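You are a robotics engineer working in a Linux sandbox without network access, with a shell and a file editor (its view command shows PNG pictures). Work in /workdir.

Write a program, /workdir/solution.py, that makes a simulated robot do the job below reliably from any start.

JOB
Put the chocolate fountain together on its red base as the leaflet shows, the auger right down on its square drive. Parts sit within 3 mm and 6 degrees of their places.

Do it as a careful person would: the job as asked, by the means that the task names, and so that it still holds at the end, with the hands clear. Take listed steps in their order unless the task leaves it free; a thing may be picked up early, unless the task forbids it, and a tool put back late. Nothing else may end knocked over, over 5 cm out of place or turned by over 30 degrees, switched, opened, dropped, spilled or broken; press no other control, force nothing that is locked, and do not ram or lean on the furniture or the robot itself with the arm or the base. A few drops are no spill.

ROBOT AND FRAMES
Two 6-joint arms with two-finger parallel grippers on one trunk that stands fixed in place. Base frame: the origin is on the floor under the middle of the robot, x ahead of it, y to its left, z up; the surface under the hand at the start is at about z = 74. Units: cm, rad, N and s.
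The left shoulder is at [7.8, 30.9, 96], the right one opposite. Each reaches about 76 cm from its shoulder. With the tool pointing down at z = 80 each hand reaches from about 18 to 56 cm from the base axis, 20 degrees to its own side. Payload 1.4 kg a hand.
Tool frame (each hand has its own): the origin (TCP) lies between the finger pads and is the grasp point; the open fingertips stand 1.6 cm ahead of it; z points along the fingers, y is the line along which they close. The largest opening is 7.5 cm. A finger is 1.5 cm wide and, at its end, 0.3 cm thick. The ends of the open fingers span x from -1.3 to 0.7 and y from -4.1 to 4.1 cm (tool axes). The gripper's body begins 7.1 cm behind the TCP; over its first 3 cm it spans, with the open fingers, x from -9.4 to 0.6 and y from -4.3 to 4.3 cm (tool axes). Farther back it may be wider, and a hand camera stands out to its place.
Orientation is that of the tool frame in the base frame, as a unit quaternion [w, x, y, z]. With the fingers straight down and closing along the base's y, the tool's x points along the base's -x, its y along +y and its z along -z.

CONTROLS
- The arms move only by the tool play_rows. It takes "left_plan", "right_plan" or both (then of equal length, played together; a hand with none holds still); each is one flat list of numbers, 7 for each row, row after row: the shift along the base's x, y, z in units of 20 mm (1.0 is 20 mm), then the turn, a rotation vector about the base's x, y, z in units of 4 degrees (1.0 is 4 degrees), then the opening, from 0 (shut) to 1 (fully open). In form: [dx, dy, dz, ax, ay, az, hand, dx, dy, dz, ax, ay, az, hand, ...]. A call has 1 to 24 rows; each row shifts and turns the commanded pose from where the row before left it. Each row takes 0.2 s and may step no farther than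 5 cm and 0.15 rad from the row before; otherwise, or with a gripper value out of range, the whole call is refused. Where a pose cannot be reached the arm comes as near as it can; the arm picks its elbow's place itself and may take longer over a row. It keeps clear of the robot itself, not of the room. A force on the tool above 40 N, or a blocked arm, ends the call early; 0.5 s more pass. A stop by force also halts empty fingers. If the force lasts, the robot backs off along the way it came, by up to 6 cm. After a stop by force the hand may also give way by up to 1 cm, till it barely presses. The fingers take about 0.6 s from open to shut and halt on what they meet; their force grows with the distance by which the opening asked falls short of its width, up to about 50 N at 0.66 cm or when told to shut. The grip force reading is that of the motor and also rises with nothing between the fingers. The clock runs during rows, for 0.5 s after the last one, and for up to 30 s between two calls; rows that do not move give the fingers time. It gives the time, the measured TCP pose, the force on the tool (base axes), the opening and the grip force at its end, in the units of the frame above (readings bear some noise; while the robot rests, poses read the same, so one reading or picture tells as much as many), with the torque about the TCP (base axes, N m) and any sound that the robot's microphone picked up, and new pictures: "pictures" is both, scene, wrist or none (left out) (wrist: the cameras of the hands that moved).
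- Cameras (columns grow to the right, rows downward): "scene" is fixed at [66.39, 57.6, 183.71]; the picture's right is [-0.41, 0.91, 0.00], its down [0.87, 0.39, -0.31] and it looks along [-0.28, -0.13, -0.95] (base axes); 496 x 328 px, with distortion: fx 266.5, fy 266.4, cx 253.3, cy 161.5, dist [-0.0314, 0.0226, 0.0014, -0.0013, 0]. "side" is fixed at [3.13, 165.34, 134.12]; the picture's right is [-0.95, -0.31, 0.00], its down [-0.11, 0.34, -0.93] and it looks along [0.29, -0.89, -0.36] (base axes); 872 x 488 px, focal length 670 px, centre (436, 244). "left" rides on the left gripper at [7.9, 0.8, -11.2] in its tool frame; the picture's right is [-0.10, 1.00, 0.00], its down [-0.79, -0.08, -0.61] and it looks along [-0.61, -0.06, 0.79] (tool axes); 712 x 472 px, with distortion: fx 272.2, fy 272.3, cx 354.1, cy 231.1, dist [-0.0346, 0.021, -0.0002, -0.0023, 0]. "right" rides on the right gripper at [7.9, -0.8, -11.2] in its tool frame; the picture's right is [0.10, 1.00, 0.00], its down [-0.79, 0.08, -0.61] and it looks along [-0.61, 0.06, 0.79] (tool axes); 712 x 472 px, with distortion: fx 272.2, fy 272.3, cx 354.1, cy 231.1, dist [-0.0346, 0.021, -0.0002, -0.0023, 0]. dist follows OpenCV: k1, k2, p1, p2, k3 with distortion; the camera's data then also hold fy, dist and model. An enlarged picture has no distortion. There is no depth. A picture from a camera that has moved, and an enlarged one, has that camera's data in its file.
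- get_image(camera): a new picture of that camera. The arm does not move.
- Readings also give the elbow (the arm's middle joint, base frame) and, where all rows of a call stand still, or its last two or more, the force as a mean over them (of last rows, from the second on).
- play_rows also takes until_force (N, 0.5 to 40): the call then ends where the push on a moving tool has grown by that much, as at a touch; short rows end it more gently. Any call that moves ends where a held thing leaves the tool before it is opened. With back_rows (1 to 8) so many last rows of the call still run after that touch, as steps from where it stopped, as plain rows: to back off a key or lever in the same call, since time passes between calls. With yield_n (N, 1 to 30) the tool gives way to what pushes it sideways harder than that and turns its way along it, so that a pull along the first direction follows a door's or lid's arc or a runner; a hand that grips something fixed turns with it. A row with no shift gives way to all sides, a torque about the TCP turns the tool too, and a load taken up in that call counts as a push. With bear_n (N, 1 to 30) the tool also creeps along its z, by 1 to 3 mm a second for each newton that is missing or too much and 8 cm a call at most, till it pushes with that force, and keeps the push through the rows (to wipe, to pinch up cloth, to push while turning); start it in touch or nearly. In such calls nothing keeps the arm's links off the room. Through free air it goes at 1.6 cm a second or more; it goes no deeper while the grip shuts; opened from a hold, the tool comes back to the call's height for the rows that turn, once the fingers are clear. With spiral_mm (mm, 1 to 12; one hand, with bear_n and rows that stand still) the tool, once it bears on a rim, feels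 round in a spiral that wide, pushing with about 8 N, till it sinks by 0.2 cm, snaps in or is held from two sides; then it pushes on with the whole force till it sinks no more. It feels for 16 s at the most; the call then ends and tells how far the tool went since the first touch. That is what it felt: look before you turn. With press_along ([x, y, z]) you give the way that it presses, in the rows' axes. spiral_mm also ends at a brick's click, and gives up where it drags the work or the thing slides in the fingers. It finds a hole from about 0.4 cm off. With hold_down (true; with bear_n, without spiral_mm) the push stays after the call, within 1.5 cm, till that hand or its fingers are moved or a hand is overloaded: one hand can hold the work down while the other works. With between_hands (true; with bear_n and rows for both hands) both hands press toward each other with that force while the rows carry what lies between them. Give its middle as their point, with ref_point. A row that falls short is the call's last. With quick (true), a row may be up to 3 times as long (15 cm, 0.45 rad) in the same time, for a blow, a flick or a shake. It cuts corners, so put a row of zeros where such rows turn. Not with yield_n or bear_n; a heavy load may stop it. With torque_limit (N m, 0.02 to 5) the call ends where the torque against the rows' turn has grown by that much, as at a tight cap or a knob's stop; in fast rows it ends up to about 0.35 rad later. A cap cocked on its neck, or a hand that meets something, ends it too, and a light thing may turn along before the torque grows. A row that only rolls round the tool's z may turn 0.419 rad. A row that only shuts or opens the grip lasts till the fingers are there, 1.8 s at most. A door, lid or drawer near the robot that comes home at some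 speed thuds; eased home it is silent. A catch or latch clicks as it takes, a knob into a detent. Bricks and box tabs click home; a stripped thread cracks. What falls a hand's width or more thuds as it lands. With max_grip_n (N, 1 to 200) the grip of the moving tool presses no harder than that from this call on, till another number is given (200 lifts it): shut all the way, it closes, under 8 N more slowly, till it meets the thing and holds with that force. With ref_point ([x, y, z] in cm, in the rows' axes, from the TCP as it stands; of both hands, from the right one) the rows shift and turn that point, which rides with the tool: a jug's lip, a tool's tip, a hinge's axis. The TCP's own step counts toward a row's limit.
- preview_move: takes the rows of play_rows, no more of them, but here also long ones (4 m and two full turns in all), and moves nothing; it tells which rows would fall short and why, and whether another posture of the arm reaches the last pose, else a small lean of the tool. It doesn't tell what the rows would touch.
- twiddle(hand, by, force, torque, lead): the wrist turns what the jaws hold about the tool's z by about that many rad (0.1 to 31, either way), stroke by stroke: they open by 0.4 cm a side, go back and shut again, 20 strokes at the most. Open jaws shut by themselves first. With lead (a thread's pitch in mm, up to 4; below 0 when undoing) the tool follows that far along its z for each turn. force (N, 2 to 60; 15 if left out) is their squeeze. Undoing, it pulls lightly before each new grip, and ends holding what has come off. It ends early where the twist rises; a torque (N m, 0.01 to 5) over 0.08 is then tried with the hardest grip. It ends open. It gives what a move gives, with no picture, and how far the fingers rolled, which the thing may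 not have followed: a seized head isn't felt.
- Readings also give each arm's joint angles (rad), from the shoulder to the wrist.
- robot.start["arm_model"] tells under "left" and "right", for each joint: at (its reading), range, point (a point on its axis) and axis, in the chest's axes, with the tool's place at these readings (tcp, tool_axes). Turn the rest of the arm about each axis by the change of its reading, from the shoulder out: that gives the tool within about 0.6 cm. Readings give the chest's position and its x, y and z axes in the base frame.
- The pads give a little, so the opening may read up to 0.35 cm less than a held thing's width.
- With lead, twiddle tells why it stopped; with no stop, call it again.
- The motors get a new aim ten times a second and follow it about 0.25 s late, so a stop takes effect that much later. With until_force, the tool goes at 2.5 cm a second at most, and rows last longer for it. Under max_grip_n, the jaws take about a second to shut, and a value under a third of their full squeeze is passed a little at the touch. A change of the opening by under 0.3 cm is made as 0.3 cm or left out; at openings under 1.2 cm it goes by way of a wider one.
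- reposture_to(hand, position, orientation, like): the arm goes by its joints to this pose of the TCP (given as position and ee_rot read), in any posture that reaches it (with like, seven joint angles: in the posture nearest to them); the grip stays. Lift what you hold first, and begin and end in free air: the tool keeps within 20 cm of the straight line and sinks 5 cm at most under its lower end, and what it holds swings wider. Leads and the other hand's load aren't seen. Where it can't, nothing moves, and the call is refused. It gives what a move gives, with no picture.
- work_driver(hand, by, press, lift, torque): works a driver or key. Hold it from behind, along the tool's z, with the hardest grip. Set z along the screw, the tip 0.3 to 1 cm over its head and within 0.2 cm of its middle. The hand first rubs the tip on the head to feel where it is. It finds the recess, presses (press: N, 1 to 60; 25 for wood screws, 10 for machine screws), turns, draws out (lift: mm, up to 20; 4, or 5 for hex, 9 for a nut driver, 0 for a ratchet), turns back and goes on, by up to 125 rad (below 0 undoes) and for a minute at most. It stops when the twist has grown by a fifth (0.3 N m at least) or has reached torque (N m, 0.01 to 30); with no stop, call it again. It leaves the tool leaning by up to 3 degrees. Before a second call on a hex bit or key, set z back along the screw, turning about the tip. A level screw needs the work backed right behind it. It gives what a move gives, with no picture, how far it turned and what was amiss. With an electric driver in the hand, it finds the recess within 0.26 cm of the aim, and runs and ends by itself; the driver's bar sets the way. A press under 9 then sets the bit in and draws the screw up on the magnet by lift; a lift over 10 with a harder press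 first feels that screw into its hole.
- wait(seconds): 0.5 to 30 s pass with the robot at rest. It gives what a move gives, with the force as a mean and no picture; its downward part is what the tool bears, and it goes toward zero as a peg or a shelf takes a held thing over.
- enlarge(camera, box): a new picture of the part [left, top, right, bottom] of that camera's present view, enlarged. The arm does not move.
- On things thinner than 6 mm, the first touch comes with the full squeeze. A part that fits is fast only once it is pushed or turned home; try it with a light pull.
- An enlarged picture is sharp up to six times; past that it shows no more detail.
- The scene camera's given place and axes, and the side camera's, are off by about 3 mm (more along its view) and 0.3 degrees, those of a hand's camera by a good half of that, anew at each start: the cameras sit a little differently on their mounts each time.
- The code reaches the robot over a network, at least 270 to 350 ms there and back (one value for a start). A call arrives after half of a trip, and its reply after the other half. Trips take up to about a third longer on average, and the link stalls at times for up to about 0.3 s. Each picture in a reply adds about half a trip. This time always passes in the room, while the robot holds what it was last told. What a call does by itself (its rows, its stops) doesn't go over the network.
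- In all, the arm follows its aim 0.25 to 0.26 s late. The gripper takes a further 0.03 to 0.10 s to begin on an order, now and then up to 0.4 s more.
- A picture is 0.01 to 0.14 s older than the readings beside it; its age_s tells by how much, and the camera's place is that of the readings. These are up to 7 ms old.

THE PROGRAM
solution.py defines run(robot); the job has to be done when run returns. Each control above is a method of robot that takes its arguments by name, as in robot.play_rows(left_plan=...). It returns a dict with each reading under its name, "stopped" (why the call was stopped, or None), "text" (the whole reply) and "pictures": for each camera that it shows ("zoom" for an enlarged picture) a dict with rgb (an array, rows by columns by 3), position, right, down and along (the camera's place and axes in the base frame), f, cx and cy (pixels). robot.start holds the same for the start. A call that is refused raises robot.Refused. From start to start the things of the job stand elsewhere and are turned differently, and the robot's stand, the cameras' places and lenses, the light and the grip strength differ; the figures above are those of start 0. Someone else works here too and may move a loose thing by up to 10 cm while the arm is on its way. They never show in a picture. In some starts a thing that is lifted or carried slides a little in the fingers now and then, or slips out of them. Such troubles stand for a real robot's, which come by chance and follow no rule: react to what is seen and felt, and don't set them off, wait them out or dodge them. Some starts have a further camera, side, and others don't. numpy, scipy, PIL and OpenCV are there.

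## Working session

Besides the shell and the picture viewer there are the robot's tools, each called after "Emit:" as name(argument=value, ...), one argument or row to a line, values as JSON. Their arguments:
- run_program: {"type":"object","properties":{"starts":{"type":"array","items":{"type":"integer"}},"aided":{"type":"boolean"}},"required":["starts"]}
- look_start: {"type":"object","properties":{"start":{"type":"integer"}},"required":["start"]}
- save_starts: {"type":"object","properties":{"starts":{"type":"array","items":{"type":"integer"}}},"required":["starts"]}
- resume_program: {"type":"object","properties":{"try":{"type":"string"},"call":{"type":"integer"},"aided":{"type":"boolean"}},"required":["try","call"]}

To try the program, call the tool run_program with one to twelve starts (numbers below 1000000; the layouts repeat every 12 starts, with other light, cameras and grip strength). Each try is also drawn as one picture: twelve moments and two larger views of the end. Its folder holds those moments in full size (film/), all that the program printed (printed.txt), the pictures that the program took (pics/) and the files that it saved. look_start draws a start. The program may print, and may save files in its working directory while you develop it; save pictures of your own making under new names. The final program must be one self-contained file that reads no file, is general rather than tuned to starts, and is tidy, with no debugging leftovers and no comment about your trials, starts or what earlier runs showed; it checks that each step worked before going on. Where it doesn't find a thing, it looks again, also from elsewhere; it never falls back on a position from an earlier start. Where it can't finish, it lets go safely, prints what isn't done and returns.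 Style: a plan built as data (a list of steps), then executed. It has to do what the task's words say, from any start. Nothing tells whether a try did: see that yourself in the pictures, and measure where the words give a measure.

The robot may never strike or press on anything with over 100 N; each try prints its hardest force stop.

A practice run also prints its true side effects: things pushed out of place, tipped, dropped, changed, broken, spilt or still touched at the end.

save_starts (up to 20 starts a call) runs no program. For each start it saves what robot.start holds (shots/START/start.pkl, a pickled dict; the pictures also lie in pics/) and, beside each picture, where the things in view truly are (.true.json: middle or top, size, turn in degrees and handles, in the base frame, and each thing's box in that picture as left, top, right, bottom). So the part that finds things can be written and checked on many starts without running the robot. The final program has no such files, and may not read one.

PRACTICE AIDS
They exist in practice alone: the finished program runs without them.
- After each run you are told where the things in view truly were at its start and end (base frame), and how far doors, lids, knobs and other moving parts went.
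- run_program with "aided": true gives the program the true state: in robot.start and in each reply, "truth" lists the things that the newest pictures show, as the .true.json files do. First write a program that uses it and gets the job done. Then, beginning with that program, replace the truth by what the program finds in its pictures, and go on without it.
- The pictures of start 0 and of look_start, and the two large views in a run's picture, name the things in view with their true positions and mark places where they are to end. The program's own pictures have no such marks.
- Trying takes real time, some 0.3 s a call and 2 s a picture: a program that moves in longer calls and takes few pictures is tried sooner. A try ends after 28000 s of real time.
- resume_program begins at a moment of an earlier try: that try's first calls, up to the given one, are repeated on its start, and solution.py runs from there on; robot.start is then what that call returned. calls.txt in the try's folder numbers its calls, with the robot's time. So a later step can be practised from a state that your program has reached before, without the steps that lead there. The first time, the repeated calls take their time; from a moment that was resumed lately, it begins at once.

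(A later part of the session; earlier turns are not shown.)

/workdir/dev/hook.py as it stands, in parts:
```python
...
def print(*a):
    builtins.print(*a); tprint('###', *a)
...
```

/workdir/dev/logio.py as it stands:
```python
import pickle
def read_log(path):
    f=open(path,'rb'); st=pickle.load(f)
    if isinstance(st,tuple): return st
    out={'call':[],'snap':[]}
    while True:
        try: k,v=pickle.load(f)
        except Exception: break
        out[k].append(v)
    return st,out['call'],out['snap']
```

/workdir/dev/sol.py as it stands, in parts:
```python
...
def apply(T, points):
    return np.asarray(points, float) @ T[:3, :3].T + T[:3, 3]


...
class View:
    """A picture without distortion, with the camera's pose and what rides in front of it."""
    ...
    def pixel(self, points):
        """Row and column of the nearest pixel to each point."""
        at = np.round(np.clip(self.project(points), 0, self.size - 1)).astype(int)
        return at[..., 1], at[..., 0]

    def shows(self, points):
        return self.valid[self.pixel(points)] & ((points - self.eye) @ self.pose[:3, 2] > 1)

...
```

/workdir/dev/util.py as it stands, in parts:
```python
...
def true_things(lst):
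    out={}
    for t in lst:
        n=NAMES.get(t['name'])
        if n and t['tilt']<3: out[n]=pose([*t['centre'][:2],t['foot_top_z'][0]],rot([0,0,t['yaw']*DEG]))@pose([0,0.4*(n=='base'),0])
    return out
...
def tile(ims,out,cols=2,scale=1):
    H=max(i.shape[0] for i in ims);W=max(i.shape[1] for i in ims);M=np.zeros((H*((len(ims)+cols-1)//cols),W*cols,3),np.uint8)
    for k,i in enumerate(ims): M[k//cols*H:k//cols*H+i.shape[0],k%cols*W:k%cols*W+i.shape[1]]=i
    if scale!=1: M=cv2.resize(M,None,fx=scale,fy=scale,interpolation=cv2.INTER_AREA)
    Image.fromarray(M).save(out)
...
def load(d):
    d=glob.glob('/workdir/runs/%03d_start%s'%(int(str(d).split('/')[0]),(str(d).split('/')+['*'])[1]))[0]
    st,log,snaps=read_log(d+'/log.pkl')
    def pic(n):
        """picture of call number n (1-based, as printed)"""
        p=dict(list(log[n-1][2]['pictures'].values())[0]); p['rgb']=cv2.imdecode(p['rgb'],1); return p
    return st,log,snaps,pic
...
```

```bash
cd /workdir; cat src/f_planner.py; cat dev/hook.py; cat dev/seedtest.py; cat dev/util.py
```

```text
# ---------------------------------------------------------------- planning

TURNS = np.arange(36) * 10 * DEG
HOPELESS = 40
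COLUMN = Shape([(0, 0, 0), (6, 0, 0), (6, 14, 0), (0, 14, 0)])
ROBOT = [("stand", Post([(12, 52, 0), (12, 52, 7)]), pose([3.7, 0, 82.4])),
         ("shoulder", COLUMN, pose([6, 30, 88])), ("shoulder", COLUMN, pose([6, -30, 88]))]

Choice = namedtuple("Choice", "cost arm grasp grip", defaults=[None] * 3)


def backed(tools, share=1.0):
    """Tool poses drawn up and a little back, clear of what lay between the fingers."""
    way, across = 6 * UP - tools[..., :3, 2] * [1.5, 1.5, 0], tools[..., :3, 1]
    return shifted(tools, share * (way - across * (way * across).sum(-1, keepdims=True)))


def seat_of(step, poses):
    """Where a part is to end."""
    guide = "drive" if step.part == "auger" and "drive" in poses else "base"
    return pose([*poses[step.onto][:2, 3], poses["base"][2, 3] + step.seat],
                rot(yaw(poses[guide]) * UP))


def rise_of(step, T, poses):
    """How far a part has to be lifted from a pose to come free."""
    on_base = np.hypot(*(T[:2, 3] - poses["base"][:2, 3])) < 2
    return max(2.6, on_base * (poses["base"][2, 3] + step.gates[0][0] + 1.3 - T[2, 3]))


def grasps_of(step):
    """Tool poses in the part's frame, by kind and turn; each kind's cost and grip."""
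    grips, first = zip(*(
        (grip, pose(grip.point, tool_axes(0, tilt * DEG) @ rot(roll * DEG * UP))
         @ pose(np.negative(grip.touch)))
        for grip in step.grips for tilt in grip.tilts for roll in grip.rolls))
    return spun(TURNS) @ np.array(first)[:, None], 0.25 * np.arange(len(grips)), grips


def room(arm, tools, width, poses, close=(), load=None):
    """The least gaps at each tool pose: to the things, and to the table and close things."""
    centres, radii = arm.balls(tools, width)
    if load is not None:
        shape, hold = load
        rims = np.vstack([circle(r, 18) + z * UP for r, z in zip(shape.r, shape.z) if r])
        centres = np.concatenate([centres, apply_each(tools, apply(hold, rims))], 1)
        radii = np.r_[radii, np.full(len(rims), 0.1)]
    gaps = np.array([np.full(len(tools), 9.0), (centres[..., 2] - radii).min(1) - TABLE])
    for name, shape, T in [*((name, BULK[name], T) for name, T in poses.items()), *ROBOT]:
        own = apply(inv(T), centres)
        near = (np.hypot(own[..., 0], own[..., 1]) - radii < shape.radius + 5) & (
            abs(own[..., 2] - shape.height / 2) - radii < shape.height / 2 + 5)
        gap = np.full(near.shape, 9.0)
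        gap[near] = shape.distance(own[near])
        kind = int(name in close)
        gaps[kind] = np.minimum(gaps[kind], (gap - radii).min(1))
    return gaps


def strain(arm, tools, spare=0.15):
    """The cost of the arm's postures; infinite where it has not some reach to spare."""
    q, stretch = arm.solve(tools)
    leeway = np.minimum(q - arm.chain.limits[0], arm.chain.limits[1] - q).min(1)
    cost = (0.8 / np.maximum(stretch, 0.1) + 0.1 / np.maximum(leeway, 0.01)
            + 0.6 * (q[:, 4] - np.pi / 2) ** 2 + 0.2 * q[:, 5] ** 2)
    return np.where((stretch > spare) & (leeway > 0.05), cost, np.inf)


def handling(arm, step, T, tools, grip, poses):
    """The cost of taking or leaving a part at a pose with each of some tool poses."""
    rise = rise_of(step, T, poses)
    others = {name: P for name, P in poses.items() if name != step.part}
    ways = [(backed(tools, share), {**others, step.part: T}) for share in (0, 0.5, 1)]
    ways += [(shifted(tools, share * rise * UP), others) for share in (0.5, 1)]
    cost = np.max([strain(arm, way) for way, _ in ways], 0) + 3 * abs(tools[:, 2, 1])
    for failed in arm.shunned:
        cost += 2 * (np.linalg.norm(tools[:, :3, :3] - failed[:3, :3], axis=(1, 2)) < 0.2)
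    crowding = np.zeros(len(tools))
    for way, things in ways:
        free = np.isfinite(cost + crowding)
        if free.any():
            wide, tight = room(arm, way[free], gape(grip), things, [step.part])
            crowding[free] = np.maximum(crowding[free], np.where(
                (wide > 0.5) & (tight > 0), 0.6 * np.maximum(2.2 - wide, 0) ** 2, np.inf))
    return cost + crowding


def grasp_costs(arm, step, T, poses, wanted=None):
    """The cost of handling a part at a pose, by kind of grasp and turn."""
    grasps, _, grips = grasps_of(step)
    costs = np.full(grasps.shape[:2], np.inf)
    for grip in step.grips:
        kinds = np.array([g is grip for g in grips]) & (True if wanted is None else wanted)
        if kinds.any():
            costs[kinds] = handling(arm, step, T, (T @ grasps[kinds]).reshape(-1, 4, 4), grip,
                                    poses).reshape(-1, len(TURNS))
    return costs


def cheapest(arm, step, costs):
    grasps, liking, grips = grasps_of(step)
    costs = costs + liking[:, None]
    kind, turn = np.unravel_index(costs.argmin(), costs.shape)
    return Choice(costs[kind, turn], arm, grasps[kind, turn], grips[kind])


def seating_costs(arm, step, poses):
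    """The cost of putting a part in its place, by the grasp that holds it."""
    costs = grasp_costs(arm, step, seat_of(step, poses), poses)
    period = len(TURNS) // 4 if step.part == "auger" and "drive" in poses else 1
    return np.min([np.roll(costs, k, 1) for k in range(0, len(TURNS), period)], 0)


def best_turn(arm, step, T, poses, by=5):
    """How to turn a held part about its axis to leave it at a pose: the cost and the turn."""
    turns = spun(np.arange(0, 360, by) * DEG)
    costs = handling(arm, step, T, T @ turns @ inv(arm.hold), arm.grip, poses)
    return costs.min(), turns[costs.argmin()]


def seating_turn(arm, step, poses):
    return best_turn(arm, step, seat_of(step, poses), poses, 90 if step.twists else 5)


def ground_of(poses):
    """The part of the table that the things show to be there."""
    feet = [T[:2, 3] + way * BULK[name].radius * (name != "board")
            for name, T in poses.items() for way in spun(TURNS)[:, :2, 0]]
    return Solid([(x, y, z) for x, y in feet for z in (0, 2 * TABLE)])


def free_spots(name, radius, poses, ground):
    """Spots that lie on the table's known ground and leave a part clear of other things."""
    spots = np.array([(x, y, TABLE) for x in range(20, 80, 3) for y in range(-60, 90, 3)])
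    spots = spots[ground.distance(spots) < 0.5 - min(radius, 3.5)]
    for other, T in poses.items():
        for height in (0.5, 2, 4) if other != name else ():
            spots = spots[BULK[other].distance(apply(inv(T), spots + height * UP)) > radius + 2]
            spots = spots[np.hypot(*(spots - middle_of(other, T))[:, :2].T) > radius + 2]
    return spots


class Prospect:
    """The ways to bring a part to its place, once the parts before it are in theirs."""

    def __init__(self, arms, step, poses):
        self.arms, self.step, self.poses, self.later = arms, step, poses, dict(poses)
        for earlier in PLAN[:list(STEPS).index(step.part)]:
            self.later[earlier.part] = seat_of(earlier, self.later)
        self.seating = {arm: seating_costs(arm, step, self.later) for arm in arms}
        self.least = min(costs.min() for costs in self.seating.values())

    def direct(self, T, error=0):
        """The best grasp that takes the part from a pose straight to its place."""
        things = {name: shifted(P, error) for name, P in self.later.items()}
        return min((cheapest(arm, self.step, costs + grasp_costs(
            arm, self.step, shifted(T, error), things, np.isfinite(costs).any(1)))
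            for arm, costs in self.seating.items()), key=lambda choice: choice.cost)

    def worst(self, T):
        """The cost of that, should the robot stand a little off from where it seems to."""
        return max(self.direct(T, error).cost for error in circle(1.5, 5))

    def stopover(self, T, able, leaving, ground, may_lie=True):
        """The best choice that leaving(pose) offers for a pose on the table, and that pose."""
        name, best = self.step.part, (Choice(np.inf), None)
        placing = [arm for arm in self.arms if np.isfinite(self.seating[arm]).any()] or able
        ways = [(UPRIGHT, BULK[name].radius, 12, 50)]
        if name in SIDE and may_lie:
            ways.append((lying(name, 30), max(BULK[name].height / 2, 3), 3, 12))
        for rests, radius, fewest, most in ways:
            spots = free_spots(name, radius, self.poses, ground)
            awkward = 0.15 * np.linalg.norm(spots - T[:3, 3], axis=1)
            for group in (able, placing):
                far = np.array([np.hypot(*(spots - arm.chain.hub)[:, :2].T) for arm in group])
                awkward += np.maximum(abs(far - 48) - 10, 0).min(0)
            for rank, spot in enumerate(spots[np.argsort(awkward)][:most]):
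                for rest in rests:
                    P = shifted(rest, spot - middle_of(name, rest) * [1, 1, 0])
                    choice = leaving(P)
                    if choice.cost + min(self.least, HOPELESS) < best[0].cost:
                        cost = choice.cost + min(self.direct(P).cost, HOPELESS)
                        if cost < best[0].cost:
                            best = choice._replace(cost=cost), P
                if rank >= fewest and best[0].cost < HOPELESS:
                    return best
        return best

    def detour(self, ground, due):
        """The best grasp and pose for first moving the part to where it can be taken later on."""
        step = self.step._replace(grips=self.step.grips + self.step.spares)
        T = self.poses[step.part]
        taking = {arm: grasp_costs(arm, step, T, self.poses) for arm in self.arms}
        able = [arm for arm in self.arms if np.isfinite(taking[arm]).any()]

        def leaving(P):
            return min((cheapest(arm, step, taking[arm] + grasp_costs(
                arm, step, P, self.poses, np.isfinite(taking[arm]).any(1)).min(1)[:, None])
                for arm in able), key=lambda choice: choice.cost)

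        if not able:
            return Choice(np.inf), None
        return self.stopover(T, able, leaving, ground, may_lie=due or lean(T) > 0.5)

    def refuge(self, arm, ground):
        """The best pose on the table for the part as a hand holds it."""
        return self.stopover(arm.held, [arm], lambda P: Choice(
            best_turn(arm, self.step, P, self.poses)[0]), ground)[1]


def waypoints(arm, ends):
    """Poses that a way between two others might pass: above them, and scattered round them."""
    hub, chance, tools = arm.chain.hub, np.random.default_rng(0), []
    for T in ends:
        out = (T[:3, 3] - hub) * [1, 1, 0]
        for radius, height in product((99, 60, 50, 40), np.arange(T[2, 3] + 3, 122, 3)):
            inward = out * min(0, radius / np.linalg.norm(out) - 1)
            tools.append(shifted(T, (height - T[2, 3]) * UP + inward))
        for size in np.linspace(0.2, 1, 70):
            swivel, turn, tip, far, high = size * chance.uniform(-1, 1, 5)
            R = rot(0.8 * turn * UP) @ T[:3, :3] @ rot([0, 0.5 * tip, 0])
            point = T[:3, 3] + unit(out) * 7 * (far - size) + (14 * size + 12 * high) * UP
            tools.append(about(hub, rot(0.5 * swivel * UP)) @ pose(point, R))
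    return np.array(tools)


def route(arm, goal, poses):
    """A short path of tool poses that keeps the arm and its load clear of the things."""
    ends = np.array([arm.tool, goal])

    def gaps(tools):
        wide, low = room(arm, tools, arm.width, poses, load=arm.burden)
        return np.minimum(wide, low + 0.5)

    def free(tools, margin):
        away = np.linalg.norm(tools[:, None, :3, 3] - ends[:, :3, 3], axis=2)
        need = np.minimum((at_ends - 0.3 + 0.06 * margin * away).min(1), margin)
        return (np.isfinite(strain(arm, tools)) | (away.min(1) < 2.5)) & (gaps(tools) >= need)

    at_ends, passes = gaps(ends), waypoints(arm, ends)
    for margin in arm.margin * np.array([1, 0.7, 0.45]):
        nodes = np.vstack([ends, passes[free(passes, margin)]])
        places = np.c_[nodes[:, :3, 3], 6 * nodes[:, :3, :3].reshape(-1, 9)]
        lengths, lines = np.linalg.norm(places[:, None] - places, axis=2) + 4, {}
        while len(lines) < 600:
            way, before = [1], dijkstra(lengths, indices=0, return_predecessors=True)[1]
            while way[0] > 0:
                way.insert(0, before[way[0]])
            if way[0] < 0:
                break
            legs = list(zip(way, way[1:]))
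            for a, b in set(legs) - set(lines):
                lines[a, b] = arm.line(nodes[a], nodes[b], 2.8, 0.12)
                if not free(lines[a, b], margin).all():
                    lengths[a, b] = np.inf
                    lengths[a, 2:] += 0.5 * (a > 1)
                    lengths[2:, b] += 0.5 * (b > 1)
            if all(lengths[leg] < np.inf for leg in legs):
                return np.vstack([lines[leg] for leg in legs])
    raise Setback(f"the {arm.side} arm finds no free way")


# ---- development hook
import pickle, time, os, traceback
import builtins
_TRACE = []
def tprint(*a):
    if not _TRACE: _TRACE.append(open('trace.txt', 'w'))
    builtins.print(*a, file=_TRACE[0], flush=True)
def print(*a):
    builtins.print(*a); tprint('###', *a)
class Tap:
    def __init__(s, robot):
        s.r, s.start, s.Refused, s.log, s.truth, s.n = robot, robot.start, robot.Refused, [], {}, 0
        s.file = open('log.pkl', 'wb'); pickle.dump(robot.start, s.file); s.note(robot.start); s.spent = {}; s.time = 0; s.last = robot.start
    def note(s, r):
        for t in r.get('truth') or []: s.truth[t['name']] = t
        s.fresh = {t['name'] for t in r.get('truth') or []}
    def __getattr__(s, name):
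        def call(**k):
            t0 = time.time(); r = getattr(s.r, name)(**k); s.n += 1; s.spent[name] = s.spent.get(name, 0) + time.time() - t0
            if r.get('pictures'): s.note(r)
            keep = dict(r); keep['pictures'] = {c: {**p, 'rgb': cv2.imencode('.png', p['rgb'])[1]} for c, p in (r.get('pictures') or {}).items()}
            pickle.dump(('call', (name, k, keep)), s.file); s.last = r; s.time = r.get('time_s', getattr(s, 'time', 0))
            if r.get('stopped'): print('   STOPPED', s.n, r['stopped'][:70])
            return r
        return call
LONG={'base':'fountain base','bowl':'fountain bowl','auger':'fountain auger','tower':'fountain tower','large':'large fountain tier','middle':'middle fountain tier','small':'small fountain tier','crown':'fountain crown','board':'peg board'}
def versus(tap, name, T):
    t = tap.truth.get(LONG.get(name))
    if t is None or name == 'drive': return ''
    c = apply(T, [0, 0, t['size'][2] / 2]); g = np.array(t['centre'], float)
    if name == 'base': g[:2] += rot([0, 0, t['yaw'] * DEG])[:2, 1] * 0.4
    return f"err{np.round(c - g, 2).tolist()} tilt {lean(T) / DEG:.1f}/{t['tilt']}" + (f" yaw {wrap(yaw(T) - t['yaw'] * DEG) / DEG:.0f}" if name in ('auger', 'board') else '')
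def overlay(view, fits, fn):
    im = cv2.resize(np.clip((view.image / 16) ** 2 - 12, 0, 255).astype(np.uint8), None, fx=1.5, fy=1.5, interpolation=cv2.INTER_CUBIC)
    for name, (parts, others, col, txt) in fits.items():
        p, _ = outline(view, parts, others)
        px = (view.project(p) + .5) * 1.5 - .5
        for a in px: cv2.circle(im, tuple((a * 16).astype(int)), 8, col, -1, cv2.LINE_AA, 4)
        if len(px): cv2.putText(im, txt, tuple(px.mean(0).astype(int)), 0, .45, (255, 255, 0), 1, cv2.LINE_AA)
    cv2.putText(im, fn, (4, 14), 0, .5, (255, 255, 0), 1, cv2.LINE_AA)
    cv2.imwrite(fn, im[..., ::-1], [cv2.IMWRITE_JPEG_QUALITY, 85])
def snapshot(w):
    return dict(poses=dict(w.poses), doubt=w.doubt.copy(), fountain=list(w.fountain), arms=[{k: copy(v) for k, v in a.__dict__.items() if k not in ('robot', 'chain', 'grip')} for a in w.arms])
SNAPS = []
_look = World.look
def look(self, arm, *a, **k):
    tap = self.robot; pickle.dump(('snap', (tap.n, arm.side, snapshot(self))), tap.file); before = arm.tool; hold = arm.hold
    view, fits = _look(self, arm, *a, **k)
    d = arm.tool[:3, 3] - before[:3, 3]
    tprint(f"  look {tap.n} {arm.side[0]} w{arm.width} {np.round(arm.tool[:3, 3], 1).tolist()} corr {np.round(d, 2).tolist()} {np.linalg.norm(rotvec(arm.tool[:3, :3] @ before[:3, :3].T)) / DEG:.2f}deg", ' '.join(f"{n}:{f.support:.2f}/{f.count}" for n, f in fits.items()))
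    if arm.load and hold is not None:
        T = arm.tool @ arm.hold
        tprint(f"      held {arm.load} off seat {np.round((T - seat_of(next(s for s in PLAN if s.part == arm.load), self.poses))[:3, 3], 2).tolist()} moved {np.round(arm.tool[:3, :3] @ (arm.hold - hold)[:3, 3], 2).tolist()} {np.linalg.norm(rotvec(arm.hold[:3, :3] @ hold[:3, :3].T)) / DEG:.1f}deg", versus(tap, arm.load, T) if LONG[arm.load] in tap.fresh else '', '|', versus(tap, self.fountain[-1], self.poses[self.fountain[-1]]).split(' tilt')[0])
    riders = view.riders; view.riders = riders[:4]; show = {}
    for n, f in fits.items():
        T = arm.tool @ arm.hold if n == arm.load else self.poses.get(n, f.pose)
        show[n] = ([(SHAPES[n], T)], self.others(n) + ([(SHAPES[arm.load], arm.tool @ arm.hold)] if arm.load and n != arm.load else []), (0, 255, 255) if n == arm.load else (255, 0, 255) if f.merit > .45 else (255, 0, 0), f"{n} {f.support:.2f}")
    overlay(view, show, f"look{tap.n:04d}.jpg"); view.riders = riders
    return view, fits
World.look = look
_search = Fit.search
def _hunt(self, name, *a, _h=World.hunt, **k):
    seen = []
    def search(f, *aa, **kk):
        r = _search(f, *aa, **kk); seen.append(r); return r
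    Fit.search = search; t0 = time.time()
    try: ok = _h(self, name, *a, **k)
    finally: Fit.search = _search
    tprint(f"  hunt {self.robot.n} {name} {bool(ok)} {time.time() - t0:.1f}s", [(*np.round(f.pose[:2, 3]).astype(int).tolist(), round(float(f.merit), 2)) for f in seen], versus(self.robot, name, ok.pose) if ok else '')
    return ok
World.hunt = _hunt
def _trace(cls, name):
    f = getattr(cls, name)
    def g(self, *a, **k):
        tap = getattr(self, 'world', self).robot
        def s(x):
            if isinstance(x, Choice): return f"{x.arm.side} t{np.arccos(-x.grasp[2, 2]) / DEG:.0f} c{x.cost:.1f} w{x.grip.width}"
            if isinstance(x, Step): return x.part
            if isinstance(x, Arm): return x.side
            if isinstance(x, np.ndarray): return np.round(x[:3, 3], 2).tolist() if x.shape == (4, 4) else ''
            return '' if callable(x) or isinstance(x, View) else round(x, 2) if isinstance(x, float) else x
        tprint(f"{name} {tap.n} t={getattr(tap, 'time', 0):.0f}", *[s(x) for x in a]); r = f(self, *a, **k)
        if name == 'read_turn': tprint('   turn', a[2], round(r.merit, 2), round(yaw(r.pose) / DEG % 90, 1), np.round(r.twist, 2), versus(tap, a[2], r.pose)); overlay(r.view, {'d': (r.parts, [], (255, 0, 255), '')}, f'look{tap.n:04d}_turn.jpg')
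        return r
    setattr(cls, name, g)
for _n in 'take set_down lower put_away seat thread home inspect park chase read_twirl'.split(): _trace(Job, _n)
_trace(World, 'read_turn')
_carry = Arm.carry
def carry(self, T, pace=0.7, learn=True):
    _carry(self, T, pace, learn); d = self.held - T
    tprint(f"        carry {self.robot.n} z{T[2, 3] - 74:.2f} miss {np.round(d[:3, 3] * 10).astype(int).tolist()}{'' if learn else ' *'}")
Arm.carry = carry
_run = run
def run(robot):
    tap = Tap(robot); t0 = time.time()
    try: _run(tap)
    except Exception: print(traceback.format_exc())
    finally:
        print(f'real {time.time() - t0:.0f}s calls {tap.n} cpu {time.process_time():.0f}', {k: round(v) for k, v in tap.spent.items()})
        tap.file.close()
from an44 import *
def truth_pose(t):
    return np.array(t['centre'][:2])
runs=sys.argv[1:]
for run in runs:
    w,v,P,st=scene(run,5); log=load(run)[1]; tr={NAMES[t['name']]:t for t in st['truth']+log[4][2]['truth'] if t['name'] in NAMES}; out=[]; t0=time.time()
    for name in list(w.missing):
        true=np.array(tr[name]['centre'][:2]); got=None
        place=(w.poses['board'][:3,3],14) if name=='auger' else WHOLE_TABLE
        for g,leads in enumerate(w.leads(name,v,*place)):
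            if name=='tower' and g==0 and tr[name]['tilt']>45: continue
            d=[np.linalg.norm(middle_of(name,f.pose)[:2]-true) for f in leads]
            hit=[i for i,x in enumerate(d) if x<1.6]
            if hit: got=leads[hit[0]]
            out.append(f"{name}:{hit[:2] if name=='tower' else hit[:1]}"); break
        if got: w.adopt(name,got)
    print(run,' '.join(o for o in out if not o.endswith(':[0]')),f'{time.time()-t0:.0f}s',flush=True)
import sys,pickle,json,time,glob,os
sys.path.insert(0,'/workdir/dev')
from sol import *
from logio import read_log
from PIL import Image
np.set_printoptions(suppress=True,linewidth=200,precision=2)
NAMES={'fountain base':'base','fountain bowl':'bowl','fountain auger':'auger','fountain tower':'tower','large fountain tier':'large','middle fountain tier':'middle','small fountain tier':'small','fountain crown':'crown','peg board':'board'}
def true_things(lst):
    out={}
    for t in lst:
        n=NAMES.get(t['name'])
        if n and t['tilt']<3: out[n]=pose([*t['centre'][:2],t['foot_top_z'][0]],rot([0,0,t['yaw']*DEG]))@pose([0,0.4*(n=='base'),0])
    return out
def read_pose(r,side):
    q=r[side+'_ee_rot']; return pose(r[side+'_position'],Rotation.from_quat([q[1],q[2],q[3],q[0]]).as_matrix())
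def rgb_of(view): return np.clip((view.image/16)**2-12,0,255).astype(np.uint8)
def draw(view,parts,im=None,col=(255,0,255),k=1,others=()):
    if im is None: im=cv2.resize(rgb_of(view),None,fx=k,fy=k,interpolation=cv2.INTER_CUBIC)
    if parts:
        p,_=outline(view,parts,others,most=3000)
        for a in (view.project(p)+.5)*k-.5: cv2.circle(im,tuple((a*16).astype(int)),8,col,-1,cv2.LINE_AA,4)
    return im
def tile(ims,out,cols=2,scale=1):
    H=max(i.shape[0] for i in ims);W=max(i.shape[1] for i in ims);M=np.zeros((H*((len(ims)+cols-1)//cols),W*cols,3),np.uint8)
    for k,i in enumerate(ims): M[k//cols*H:k//cols*H+i.shape[0],k%cols*W:k%cols*W+i.shape[1]]=i
    if scale!=1: M=cv2.resize(M,None,fx=scale,fy=scale,interpolation=cv2.INTER_AREA)
    Image.fromarray(M).save(out)
def start_of(i):
    s=pickle.load(open(f'/workdir/shots/{i}/start.pkl','rb')); L={}
    for f in glob.glob(f'/workdir/shots/{i}/pics/*.true.json'):
        for t in json.load(open(f))['things']: L[t['name']]=t
    s['truth']=list(L.values()); return s
class Stub:
    def __init__(s,start): s.start=start
def load(d):
    d=glob.glob('/workdir/runs/%03d_start%s'%(int(str(d).split('/')[0]),(str(d).split('/')+['*'])[1]))[0]
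    st,log,snaps=read_log(d+'/log.pkl')
    def pic(n):
        """picture of call number n (1-based, as printed)"""
        p=dict(list(log[n-1][2]['pictures'].values())[0]); p['rgb']=cv2.imdecode(p['rgb'],1); return p
    return st,log,snaps,pic
def world_at(st,snap):
    w=World(Stub(st)); w.poses.update(snap['poses']); w.doubt=snap['doubt'].copy(); w.fountain=list(snap['fountain'])
    for a,d in zip(w.arms,snap['arms']): a.__dict__.update({k:copy(v) for k,v in d.items()})
    return w
def paint(view,parts,others=(),k=2,width=.7):
    im=cv2.resize(rgb_of(view),None,fx=k,fy=k,interpolation=cv2.INTER_CUBIC)
    p,t=outline(view,parts,others); px,n=in_picture(view,p,t); o,s=view.find_edges(px,n,2); l=(s*np.exp(-.5*(o/width)**2)).max(1)
    for a,v in zip((px+.5)*k-.5,l): cv2.circle(im,tuple((a*16).astype(int)),12,(int(255*(1-v)),0,int(255*v)),-1,cv2.LINE_AA,4)
    return im
```

```bash
cd /workdir; cat dev/an44.py; cat dev/an49.py; cat dev/an51.py; head -30 runs/023_start84/trace.txt | cut -c1-260; echo; head -30 runs/023_start88/trace.txt | cut -c1-260
```

```text
from util import *
import sol
class Cam(Stub):
    def get_image(s,camera): return {'pictures':{'scene':s.p}}
def scene(run,n):
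    st,log,snaps,pic=load(run); r=Cam(st); r.p=pic(n); w=World(r)
    last=[l[2] for l in log[:n] if 'left_position' in l[2]][-1]
    for a in w.arms: a.heed({**last,"stopped":None})
    return w,w.scene_view(),true_things(st['truth']),st
if __name__=='__main__':
    w,v,P,st=scene('18/128',5)
    for n in ('base','bowl','large','middle','small','board','auger'): w.poses[n]=shifted(P[n],[-.15,.6,0])
    w.missing=['tower','crown']
    seeds=[]; _s=sol.scan
    def sc(view,maps,parts,spots):
        r=_s(view,maps,parts,spots); seeds.extend((s,shifted(parts[0][1],sh)) for s,sh in r); sc.maps=maps; sc.spots=spots; return r
    sol.scan=sc
    for leads in w.leads('tower',v,*WHOLE_TABLE):
        seeds.sort(key=lambda s:-s[0]); d=[np.linalg.norm(middle_of('tower',T)[:2]-[33,-23.7]) for s,T in seeds]
        print([(i,round(seeds[i][0],2),round(d[i],1)) for i in range(len(d)) if d[i]<2][:6],[round(s,2) for s,_ in seeds[:10]])
        print([(middle_of('tower',f.pose).round(),round(f.merit,2),round(w.credit(v,f),2)) for f in leads])
        im=draw(v,[],k=2)
        for s,T in seeds[:25]: im=draw(v,[(SHAPES['tower'],T)],im,k=2)
        seeds.clear()
    m=cv2.resize((sc.maps.max(0)*255).astype(np.uint8),None,fx=2,fy=2); m=np.dstack([m]*3)
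    for p in v.project(sc.spots)*2: m[int(p[1]),int(p[0])]=(255,0,0)
    tile([im,m],'/tmp/a.png',2,.8)
from util import *
for d in sorted(sum((glob.glob(f'/workdir/runs/{r}_start*') for r in sys.argv[1:]),[])):
    try: st,log,snaps=read_log(d+'/log.pkl')
    except Exception as e: continue
    last={}; touched=set(); ev=[]
    held={}
    for s in snaps:
        for a in s[2]['arms']:
            if a.get('load'): held.setdefault(a['load'],s[0])
    for i,r in enumerate([st]+[l[2] for l in log]):
        for t in r.get('truth') or []:
            n=NAMES.get(t['name'],t['name']); c=np.array(t['centre'])
            if n in SHAPES and n in last and np.linalg.norm(c-last[n][1])>0.25 and i<held.get(n,1e9)-1: ev.append((n,last[n][0],i,(c-last[n][1]).round(1).tolist(),'held at',held.get(n)))
            last[n]=(i,c)
    if ev: print(os.path.basename(d),ev[:6])
from util import *
from plantest import desc
def world_before(run,n):
    st,log,snaps,pic=load(run)
    s=[s for s in snaps if s[0]<=n][-1]; w=world_at(st,s[2]); w.missing=[]
    return w,s[0],st
if __name__=='__main__':
  run,part=sys.argv[1:3]
  for n in map(int,sys.argv[3:]):
    w,n0,st=world_before(run,n); step=STEPS[part]
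    for a in w.arms: a.shunned=[]
    if part not in w.poses: print(n0,'held'); continue
    pr=Prospect(w.arms,step,w.poses); T=w.poses[part]; c=pr.direct(T)
    g=ground_of(world_at(st,load(run)[2][0][2]).poses)
    t0=time.time(); c2,spot=pr.detour(g,False)
    sp=step._replace(grips=step.grips+step.spares)
    print(n0,T[:3,3],round(lean(T)/DEG),'base',w.poses['base'][:2,3],'worst',round(pr.worst(T),1),'direct',desc(c,T),'| detour',desc(c2,T),None if spot is None else spot[:3,3],f'{time.time()-t0:.0f}s','taking now',[round(float(grasp_costs(a,sp,T,w.poses).min()),1) for a in w.arms])
park 0 t=0 left 95
park 2 t=7 right 95
  hunt 6 base True 2.1s [(39, 52, 0.9)] err[0.04, 0.44, 0.0] tilt 0.1/0
  hunt 7 bowl True 2.2s [(36, 73, 0.77)] err[0.11, 0.46, -0.06] tilt 0.1/0
  hunt 8 large True 2.2s [(41, 35, 0.89)] err[0.05, 0.47, -0.0] tilt 0.0/0
  hunt 9 middle True 2.0s [(49, 15, 0.87)] err[0.09, 0.45, 0.0] tilt 0.0/0
  hunt 10 small True 2.0s [(58, 50, 0.9)] err[0.1, 0.45, 0.0] tilt 0.0/0
  hunt 11 board True 1.6s [(27, 29, 0.94)] err[0.03, 0.43, 0.06] tilt 0.0/0 yaw -180
  hunt 21 auger False 23.5s [(27, 24, 0.45), (26, 33, 0.26), (23, 30, 0.22), (38, 29, 0.26), (27, 36, 0.18), (27, 34, 0.21), (27, 34, 0.24), (24, 31, 0.25), (23, 40, 0.28), (29, 26, 0.17)] 
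  hunt 31 auger False 103.1s [(27, 24, 0.46), (71, 47, 0.26), (79, -15, 0.18), (26, 33, 0.25), (69, 55, 0.22), (86, -13, 0.25), (29, 21, 0.25), (73, 48, 0.27), (56, 87, 0.26), (69, 64, 0.42)] 
  hunt 32 tower True 2.9s [(23, 53, 0.85)] err[0.07, 0.53, -0.29] tilt 0.0/0
  hunt 35 crown True 5.8s [(27, 33, 0.28), (28, 25, 0.24), (52, 84, 0.78)] err[0.08, 0.57, 0.05] tilt 0.0/0
park 35 t=17 left 135
park 36 t=74 right 135
  hunt 48 auger False 29.9s [(27, 24, 0.47), (27, 24, 0.55), (26, 33, 0.28), (27, 33, 0.44), (27, 29, 0.12), (27, 33, 0.37), (36, 39, 0.33), (36, 38, 0.37), (28, 18, 0.18), (25, 19, 0.23), (30, 20, 0.32), (30, 21, 0.4), (27, 33, 0.23), (28, 34, 0.23), (27, 34,
  hunt 58 auger False 67.2s [(27, 24, 0.48), (27, 24, 0.57), (26, 33, 0.26), (27, 33, 0.39), (69, 59, 0.32), (71, 57, 0.34), (73, 47, 0.26), (72, 48, 0.41), (40, 65, 0.34), (40, 65, 0.33), (85, -13, 0.27), (84, -18, 0.23), (30, 22, 0.24), (30, 22, 0.36), (69, 
park 58 t=77 left 60
park 59 t=130 right 60
  hunt 71 auger False 33.6s [(27, 23, 0.46), (27, 24, 0.55), (26, 33, 0.27), (27, 33, 0.48), (27, 36, 0.19), (26, 33, 0.46), (28, 19, 0.19), (30, 24, 0.59), (37, 32, 0.26), (35, 35, 0.29), (24, 35, 0.32), (24, 35, 0.37), (26, 37, 0.17), (25, 36, 0.17), (28, 31
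  hunt 81 auger False 83.0s [(27, 24, 0.47), (27, 24, 0.59), (69, 55, 0.27), (70, 57, 0.33), (72, 47, 0.27), (72, 48, 0.4), (40, 65, 0.32), (40, 65, 0.32), (66, 74, 0.24), (66, 77, 0.29), (86, -13, 0.23), (85, -18, 0.25), (69, 65, 0.35), (68, 66, 0.41), (73, 4
  look 84 l w7.49 [30.2, 32.8, 98.4] corr [0.11, 0.15, 0.38] 1.69deg large:0.88/196 tower:0.80/190 small:0.81/119 base:0.83/115 board:0.00/0
  hunt 94 auger False 40.2s [(38, 40, 0.14), (35, 36, 0.23), (30, 42, 0.15), (24, 42, 0.14), (39, 42, 0.12), (45, 50, 0.25), (36, 35, 0.23), (42, 37, 0.24), (45, 47, 0.24), (32, 50, 0.21)] 
  hunt 104 auger False 123.9s [(70, 57, 0.34), (65, 53, 0.23), (64, 70, 0.18), (64, 64, 0.21), (67, 74, 0.21), (71, 48, 0.29), (66, 81, 0.21), (69, 65, 0.43), (68, 78, 0.28), (69, 66, 0.43)] 
park 104 t=188 left
  look 111 r w7.49 [34.1, 26.7, 91.5] corr [-0.62, 1.17, -0.2] 2.37deg large:0.82/208 board:0.73/128 small:0.79/128 tower:0.80/113 base:0.81/112
  hunt 121 auger False 41.1s [(27, 33, 0.21), (30, 33, 0.2), (30, 37, 0.16), (30, 40, 0.15), (31, 43, 0.16), (20, 39, 0.4), (8, 34, 0.35), (23, 36, 0.41), (11, 33, 0.3), (14, 28, 0.32)] 
  hunt 131 auger False 118.1s [(22, 94, 0.26), (63, 79, 0.19), (66, 72, 0.22), (66, 51, 0.24), (65, 51, 0.22), (66, 83, 0.31), (69, 51, 0.34), (67, 60, 0.19), (67, 91, 0.24), (65, 72, 0.21)] 
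park 131 t=268 right
  look 136 l w7.49 [16.9, 50.1, 97.6] corr [-0.6, 0.24, -0.48] 1.06deg bowl:0.80/415 tower:0.78/249 large:0.85/189 board:0.72/171 base:0.85/102
  hunt 146 auger True 49.5s [(27, 23, 0.62), (28, 23, 0.64), (32, 18, 0.3), (31, 20, 0.33), (34, 15, 0.21), (32, 18, 0.28), (42, 15, 0.1), (42, 16, 0.11), (26, 34, 0.16), (27, 34, 0.14), (28, 23, 0.2), (30, 22, 0.22), (39, 11, 0.23), (37, 12, 0.25), (36, 12, 0

park 0 t=0 left 95
park 2 t=7 right 95
  hunt 6 base True 2.6s [(37, 45, 0.89)] err[-1.19, -0.16, -0.01] tilt 0.1/0
  hunt 7 bowl True 3.3s [(31, 70, 0.63)] err[-1.1, -0.26, -0.07] tilt 0.1/0
  hunt 8 large True 2.1s [(41, 28, 0.86)] err[-1.26, -0.19, -0.01] tilt 0.1/0
  hunt 9 middle True 2.0s [(55, 10, 0.87)] err[-1.4, -0.14, -0.01] tilt 0.1/0
  hunt 10 small True 2.1s [(57, 55, 0.84)] err[-1.3, -0.24, -0.01] tilt 0.1/0
  hunt 15 board True 6.6s [(56, -26, 0.58), (59, -26, 0.57), (28, 22, 0.51), (36, 48, 0.12), (26, 27, 0.22)] err[27.25, -47.27, 0.05] tilt 0.0/0 yaw -90
  hunt 25 auger False 20.6s [(60, -19, 0.22), (54, -19, 0.08), (44, -19, 0.09), (48, -19, 0.08), (45, -14, 0.07), (58, -20, 0.29), (58, -20, 0.24), (75, -18, 0.13), (43, -21, 0.23), (60, -18, 0.18)] 
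  hunt 35 auger False 106.1s [(54, 71, 0.25), (66, 60, 0.25), (25, 31, 0.24), (23, 65, 0.16), (39, 52, 0.26), (68, 87, 0.4), (68, 88, 0.38), (29, 21, 0.34), (23, 31, 0.22), (25, 15, 0.34)] 
  hunt 45 tower False 31.9s [(65, 76, 0.27), (26, 30, 0.23), (53, 71, 0.22), (67, 76, 0.21), (68, 56, 0.27), (49, -19, 0.21), (27, 17, 0.34), (69, -21, 0.25), (40, 31, 0.41), (33, -19, 0.2)] 
  hunt 46 crown True 2.5s [(57, 71, 0.82)] err[-1.3, -0.31, 0.04] tilt 0.1/0
park 46 t=18 left 135
park 47 t=91 right 135
  hunt 59 auger False 22.7s [(60, -19, 0.19), (60, -19, 0.21), (52, -18, 0.08), (51, -17, 0.08), (54, -15, 0.08), (56, -17, 0.09), (48, -18, 0.07), (49, -18, 0.08), (51, -22, 0.07), (51, -22, 0.08), (57, -20, 0.26), (57, -20, 0.26), (40, -18, 0.22), (40, -20, 
  hunt 69 auger False 84.9s [(30, 45, 0.33), (30, 47, 0.35), (60, -19, 0.22), (60, -19, 0.21), (67, 86, 0.21), (68, 87, 0.25), (54, 71, 0.24), (56, 70, 0.3), (24, 65, 0.16), (23, 66, 0.2), (68, 46, 0.39), (68, 46, 0.4), (68, 85, 0.39), (67, 87, 0.4), (68, 56, 
  hunt 79 tower False 49.1s [(65, 76, 0.27), (66, 76, 0.29), (68, 77, 0.22), (67, 77, 0.3), (26, 30, 0.25), (29, 29, 0.3), (25, 66, 0.15), (27, 65, 0.2), (23, -8, 0.11), (21, -7, 0.15), (49, -19, 0.21), (49, -19, 0.21), (40, 31, 0.4), (40, 30, 0.46), (70, -21,
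park 79 t=94 left 60
park 80 t=166 right 60
  hunt 92 auger False 30.9s [(59, -20, 0.2), (60, -18, 0.17), (62, -19, 0.21), (62, -18, 0.23), (53, -19, 0.08), (53, -19, 0.1), (54, -15, 0.08), (54, -15, 0.08), (48, -17, 0.07), (47, -18, 0.08), (57, -19, 0.25), (57, -20, 0.24), (43, -20, 0.24), (43, -20, 0.
  hunt 102 auger True 86.1s [(54, 71, 0.26), (55, 71, 0.34), (30, 79, 0.19), (31, 78, 0.19), (67, 86, 0.21), (68, 87, 0.27), (17, 0, 0.19), (18, 4, 0.26), (22, 68, 0.15), (22, 68, 0.14), (30, 8, 0.46), (30, 9, 0.44), (32, 14, 0.42), (30, 14, 0.66), (20, 6, 0.3
  hunt 112 tower False 34.3s [(16, 5, 0.24), (16, 5, 0.27), (16, 0, 0.22), (16, 2, 0.28), (65, 76, 0.27), (66, 77, 0.28), (65, 58, 0.25), (65, 58, 0.27), (69, 57, 0.29), (70, 58, 0.32), (70, -21, 0.23), (69, -21, 0.22), (49, -19, 0.21), (49, -19, 0.21), (31, 9
  look 115 l w7.51 [24.9, 27.2, 98.4] corr [-1.04, 0.12, 0.2] 1.35deg large:0.66/238 base:0.85/114 middle:0.91/56
  hunt 125 tower False 44.6s [(60, 66, 0.2), (64, 70, 0.15), (64, 64, 0.16), (55, 60, 0.17), (64, 75, 0.14), (69, 80, 0.15), (69, 47, 0.22), (59, 68, 0.2), (69, 75, 0.29), (76, 47, 0.17)] 
park 125 t=242 left
  look 132 r w7.51 [32.9, 21.0, 93.7] corr [-0.34, -0.15, -1.13] 4.19deg large:0.83/237 base:0.77/114
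  hunt 142 tower False 51.6s [(24, 92, 0.25), (19, 84, 0.27), (21, 90, 0.2), (20, 88, 0.2), (23, 66, 0.2), (84, 45, 0.24), (32, 85, 0.23), (23, 85, 0.21), (88, 46, 0.22), (72, 45, 0.25)] 
park 142 t=289 right
  look 147 l w7.51 [15.4, 46.0, 98.3] corr [-0.55, -0.06, -0.15] 0.60deg bowl:0.75/432 large:0.78/176 base:0.82/114 auger:0.32/117
  hunt 157 tower False 55.5s [(69, 48, 0.19), (68, 49, 0.35), (50, -13, 0.18), (50, -13, 0.18), (65, 52, 0.15), (66, 54, 0.29), (65, 75, 0.16), (63, 74, 0.25), (44, -17, 0.17), (43, -17, 0.22), (70, 62, 0.3), (70, 62, 0.44), (70, 46, 0.33), (70, 46, 0.48), (68
```

```bash
cd /workdir/dev; cat > an57.py <<'EOF'
from util import *
ims=[]
for run,ns in (('23/84',(5,12)),('23/88',(5,13))):
    st,log,snaps,pic=load(run)
    for n in ns:
        p=pic(n); ims.append(cv2.resize(p['rgb'],(744,492),interpolation=cv2.INTER_CUBIC))
    print([ (t['name'],t['centre'],t['yaw']) for t in st['truth'] if 'auger' in t['name'] or 'board' in t['name'] or 'tower' in t['name']])
tile(ims,'/tmp/a.png',2)
EOF
python3 an57.py
```

```text
[('fountain auger', [27.3, 23.1, 83.2], -87.0), ('fountain tower', [22.8, 52.8, 81.7], -172.0), ('peg board', [27.0, 28.1, 75.1], -87.0)]
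[('fountain auger', [29.2, 16.7, 83.2], -90.0), ('fountain tower', [30.1, 22.1, 82.7], -106.0), ('peg board', [29.2, 21.7, 75.1], -90.0)]
```

View /tmp/a.png

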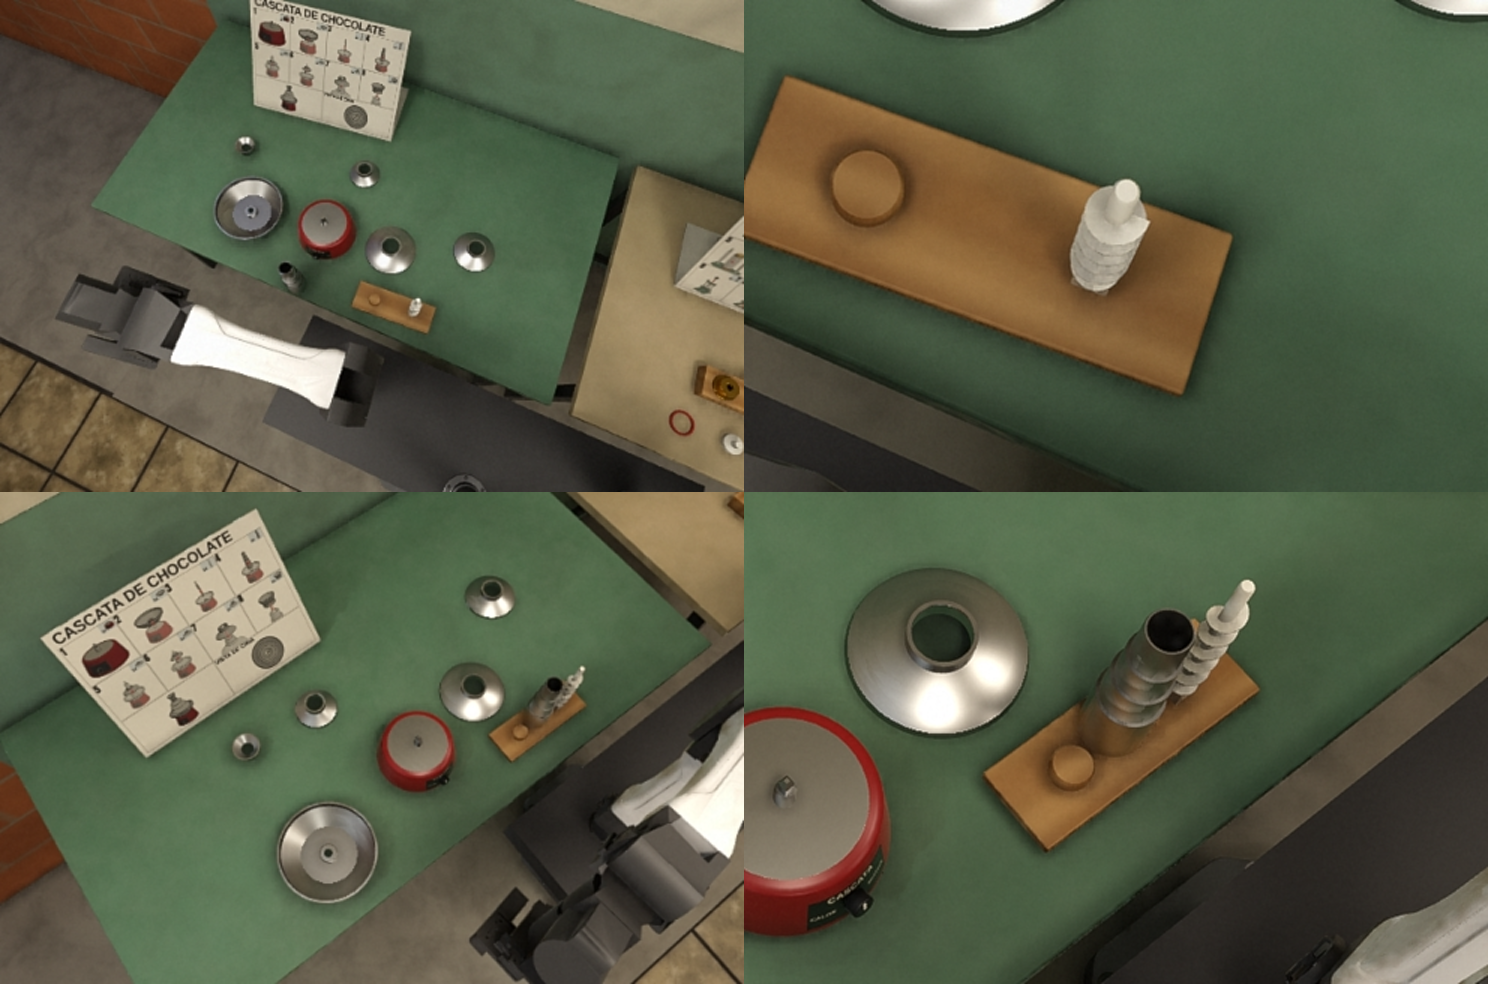

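```bash
cd /workdir/dev; cat > an58.py <<'EOF'
from util import *
import pickle
seen={}
for d in sorted(glob.glob('/workdir/runs/0[12]*_start*')):
    k=int(d.split('start')[1])
    try: st=pickle.load(open(d+'/log.pkl','rb'))
    except Exception: continue
    if st.get('truth'): seen[k]=st
rows=[]
for k,st in sorted(seen.items()):
    P=true_things(st['truth'])
    if 'board' not in P: continue
    o=[]
    for cam in ('scene','left','right'):
        v=View(st['pictures'][cam])
        pts=apply(P['board'],[(x,y,1) for x in np.linspace(-9,9,19) for y in (-2.4,-1,1,2.4)])
        pts=pts[v.shows(pts)]
        if len(pts)<40: o.append(None); continue
        c=v.image[v.pixel(pts)]; dd=np.c_[c[:,0]-c[:,1],c[:,1]-c[:,2]]
        o.append((np.percentile(dd[:,0],75).round(),np.percentile(dd[:,1],75).round(),np.percentile(c[:,1],75).round()))
    rows.append((k,o))
import collections
for k,o in rows: print(k,k%12,[None if x is None else tuple(int(y) for y in x) for x in o],end=' | ')
EOF
python3 an58.py
```

```text
Traceback (most recent call last):
  File "/workdir/dev/an58.py", line 8, in <module>
    if st.get('truth'): seen[k]=st
       ^^^^^^
AttributeError: 'tuple' object has no attribute 'get'
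```

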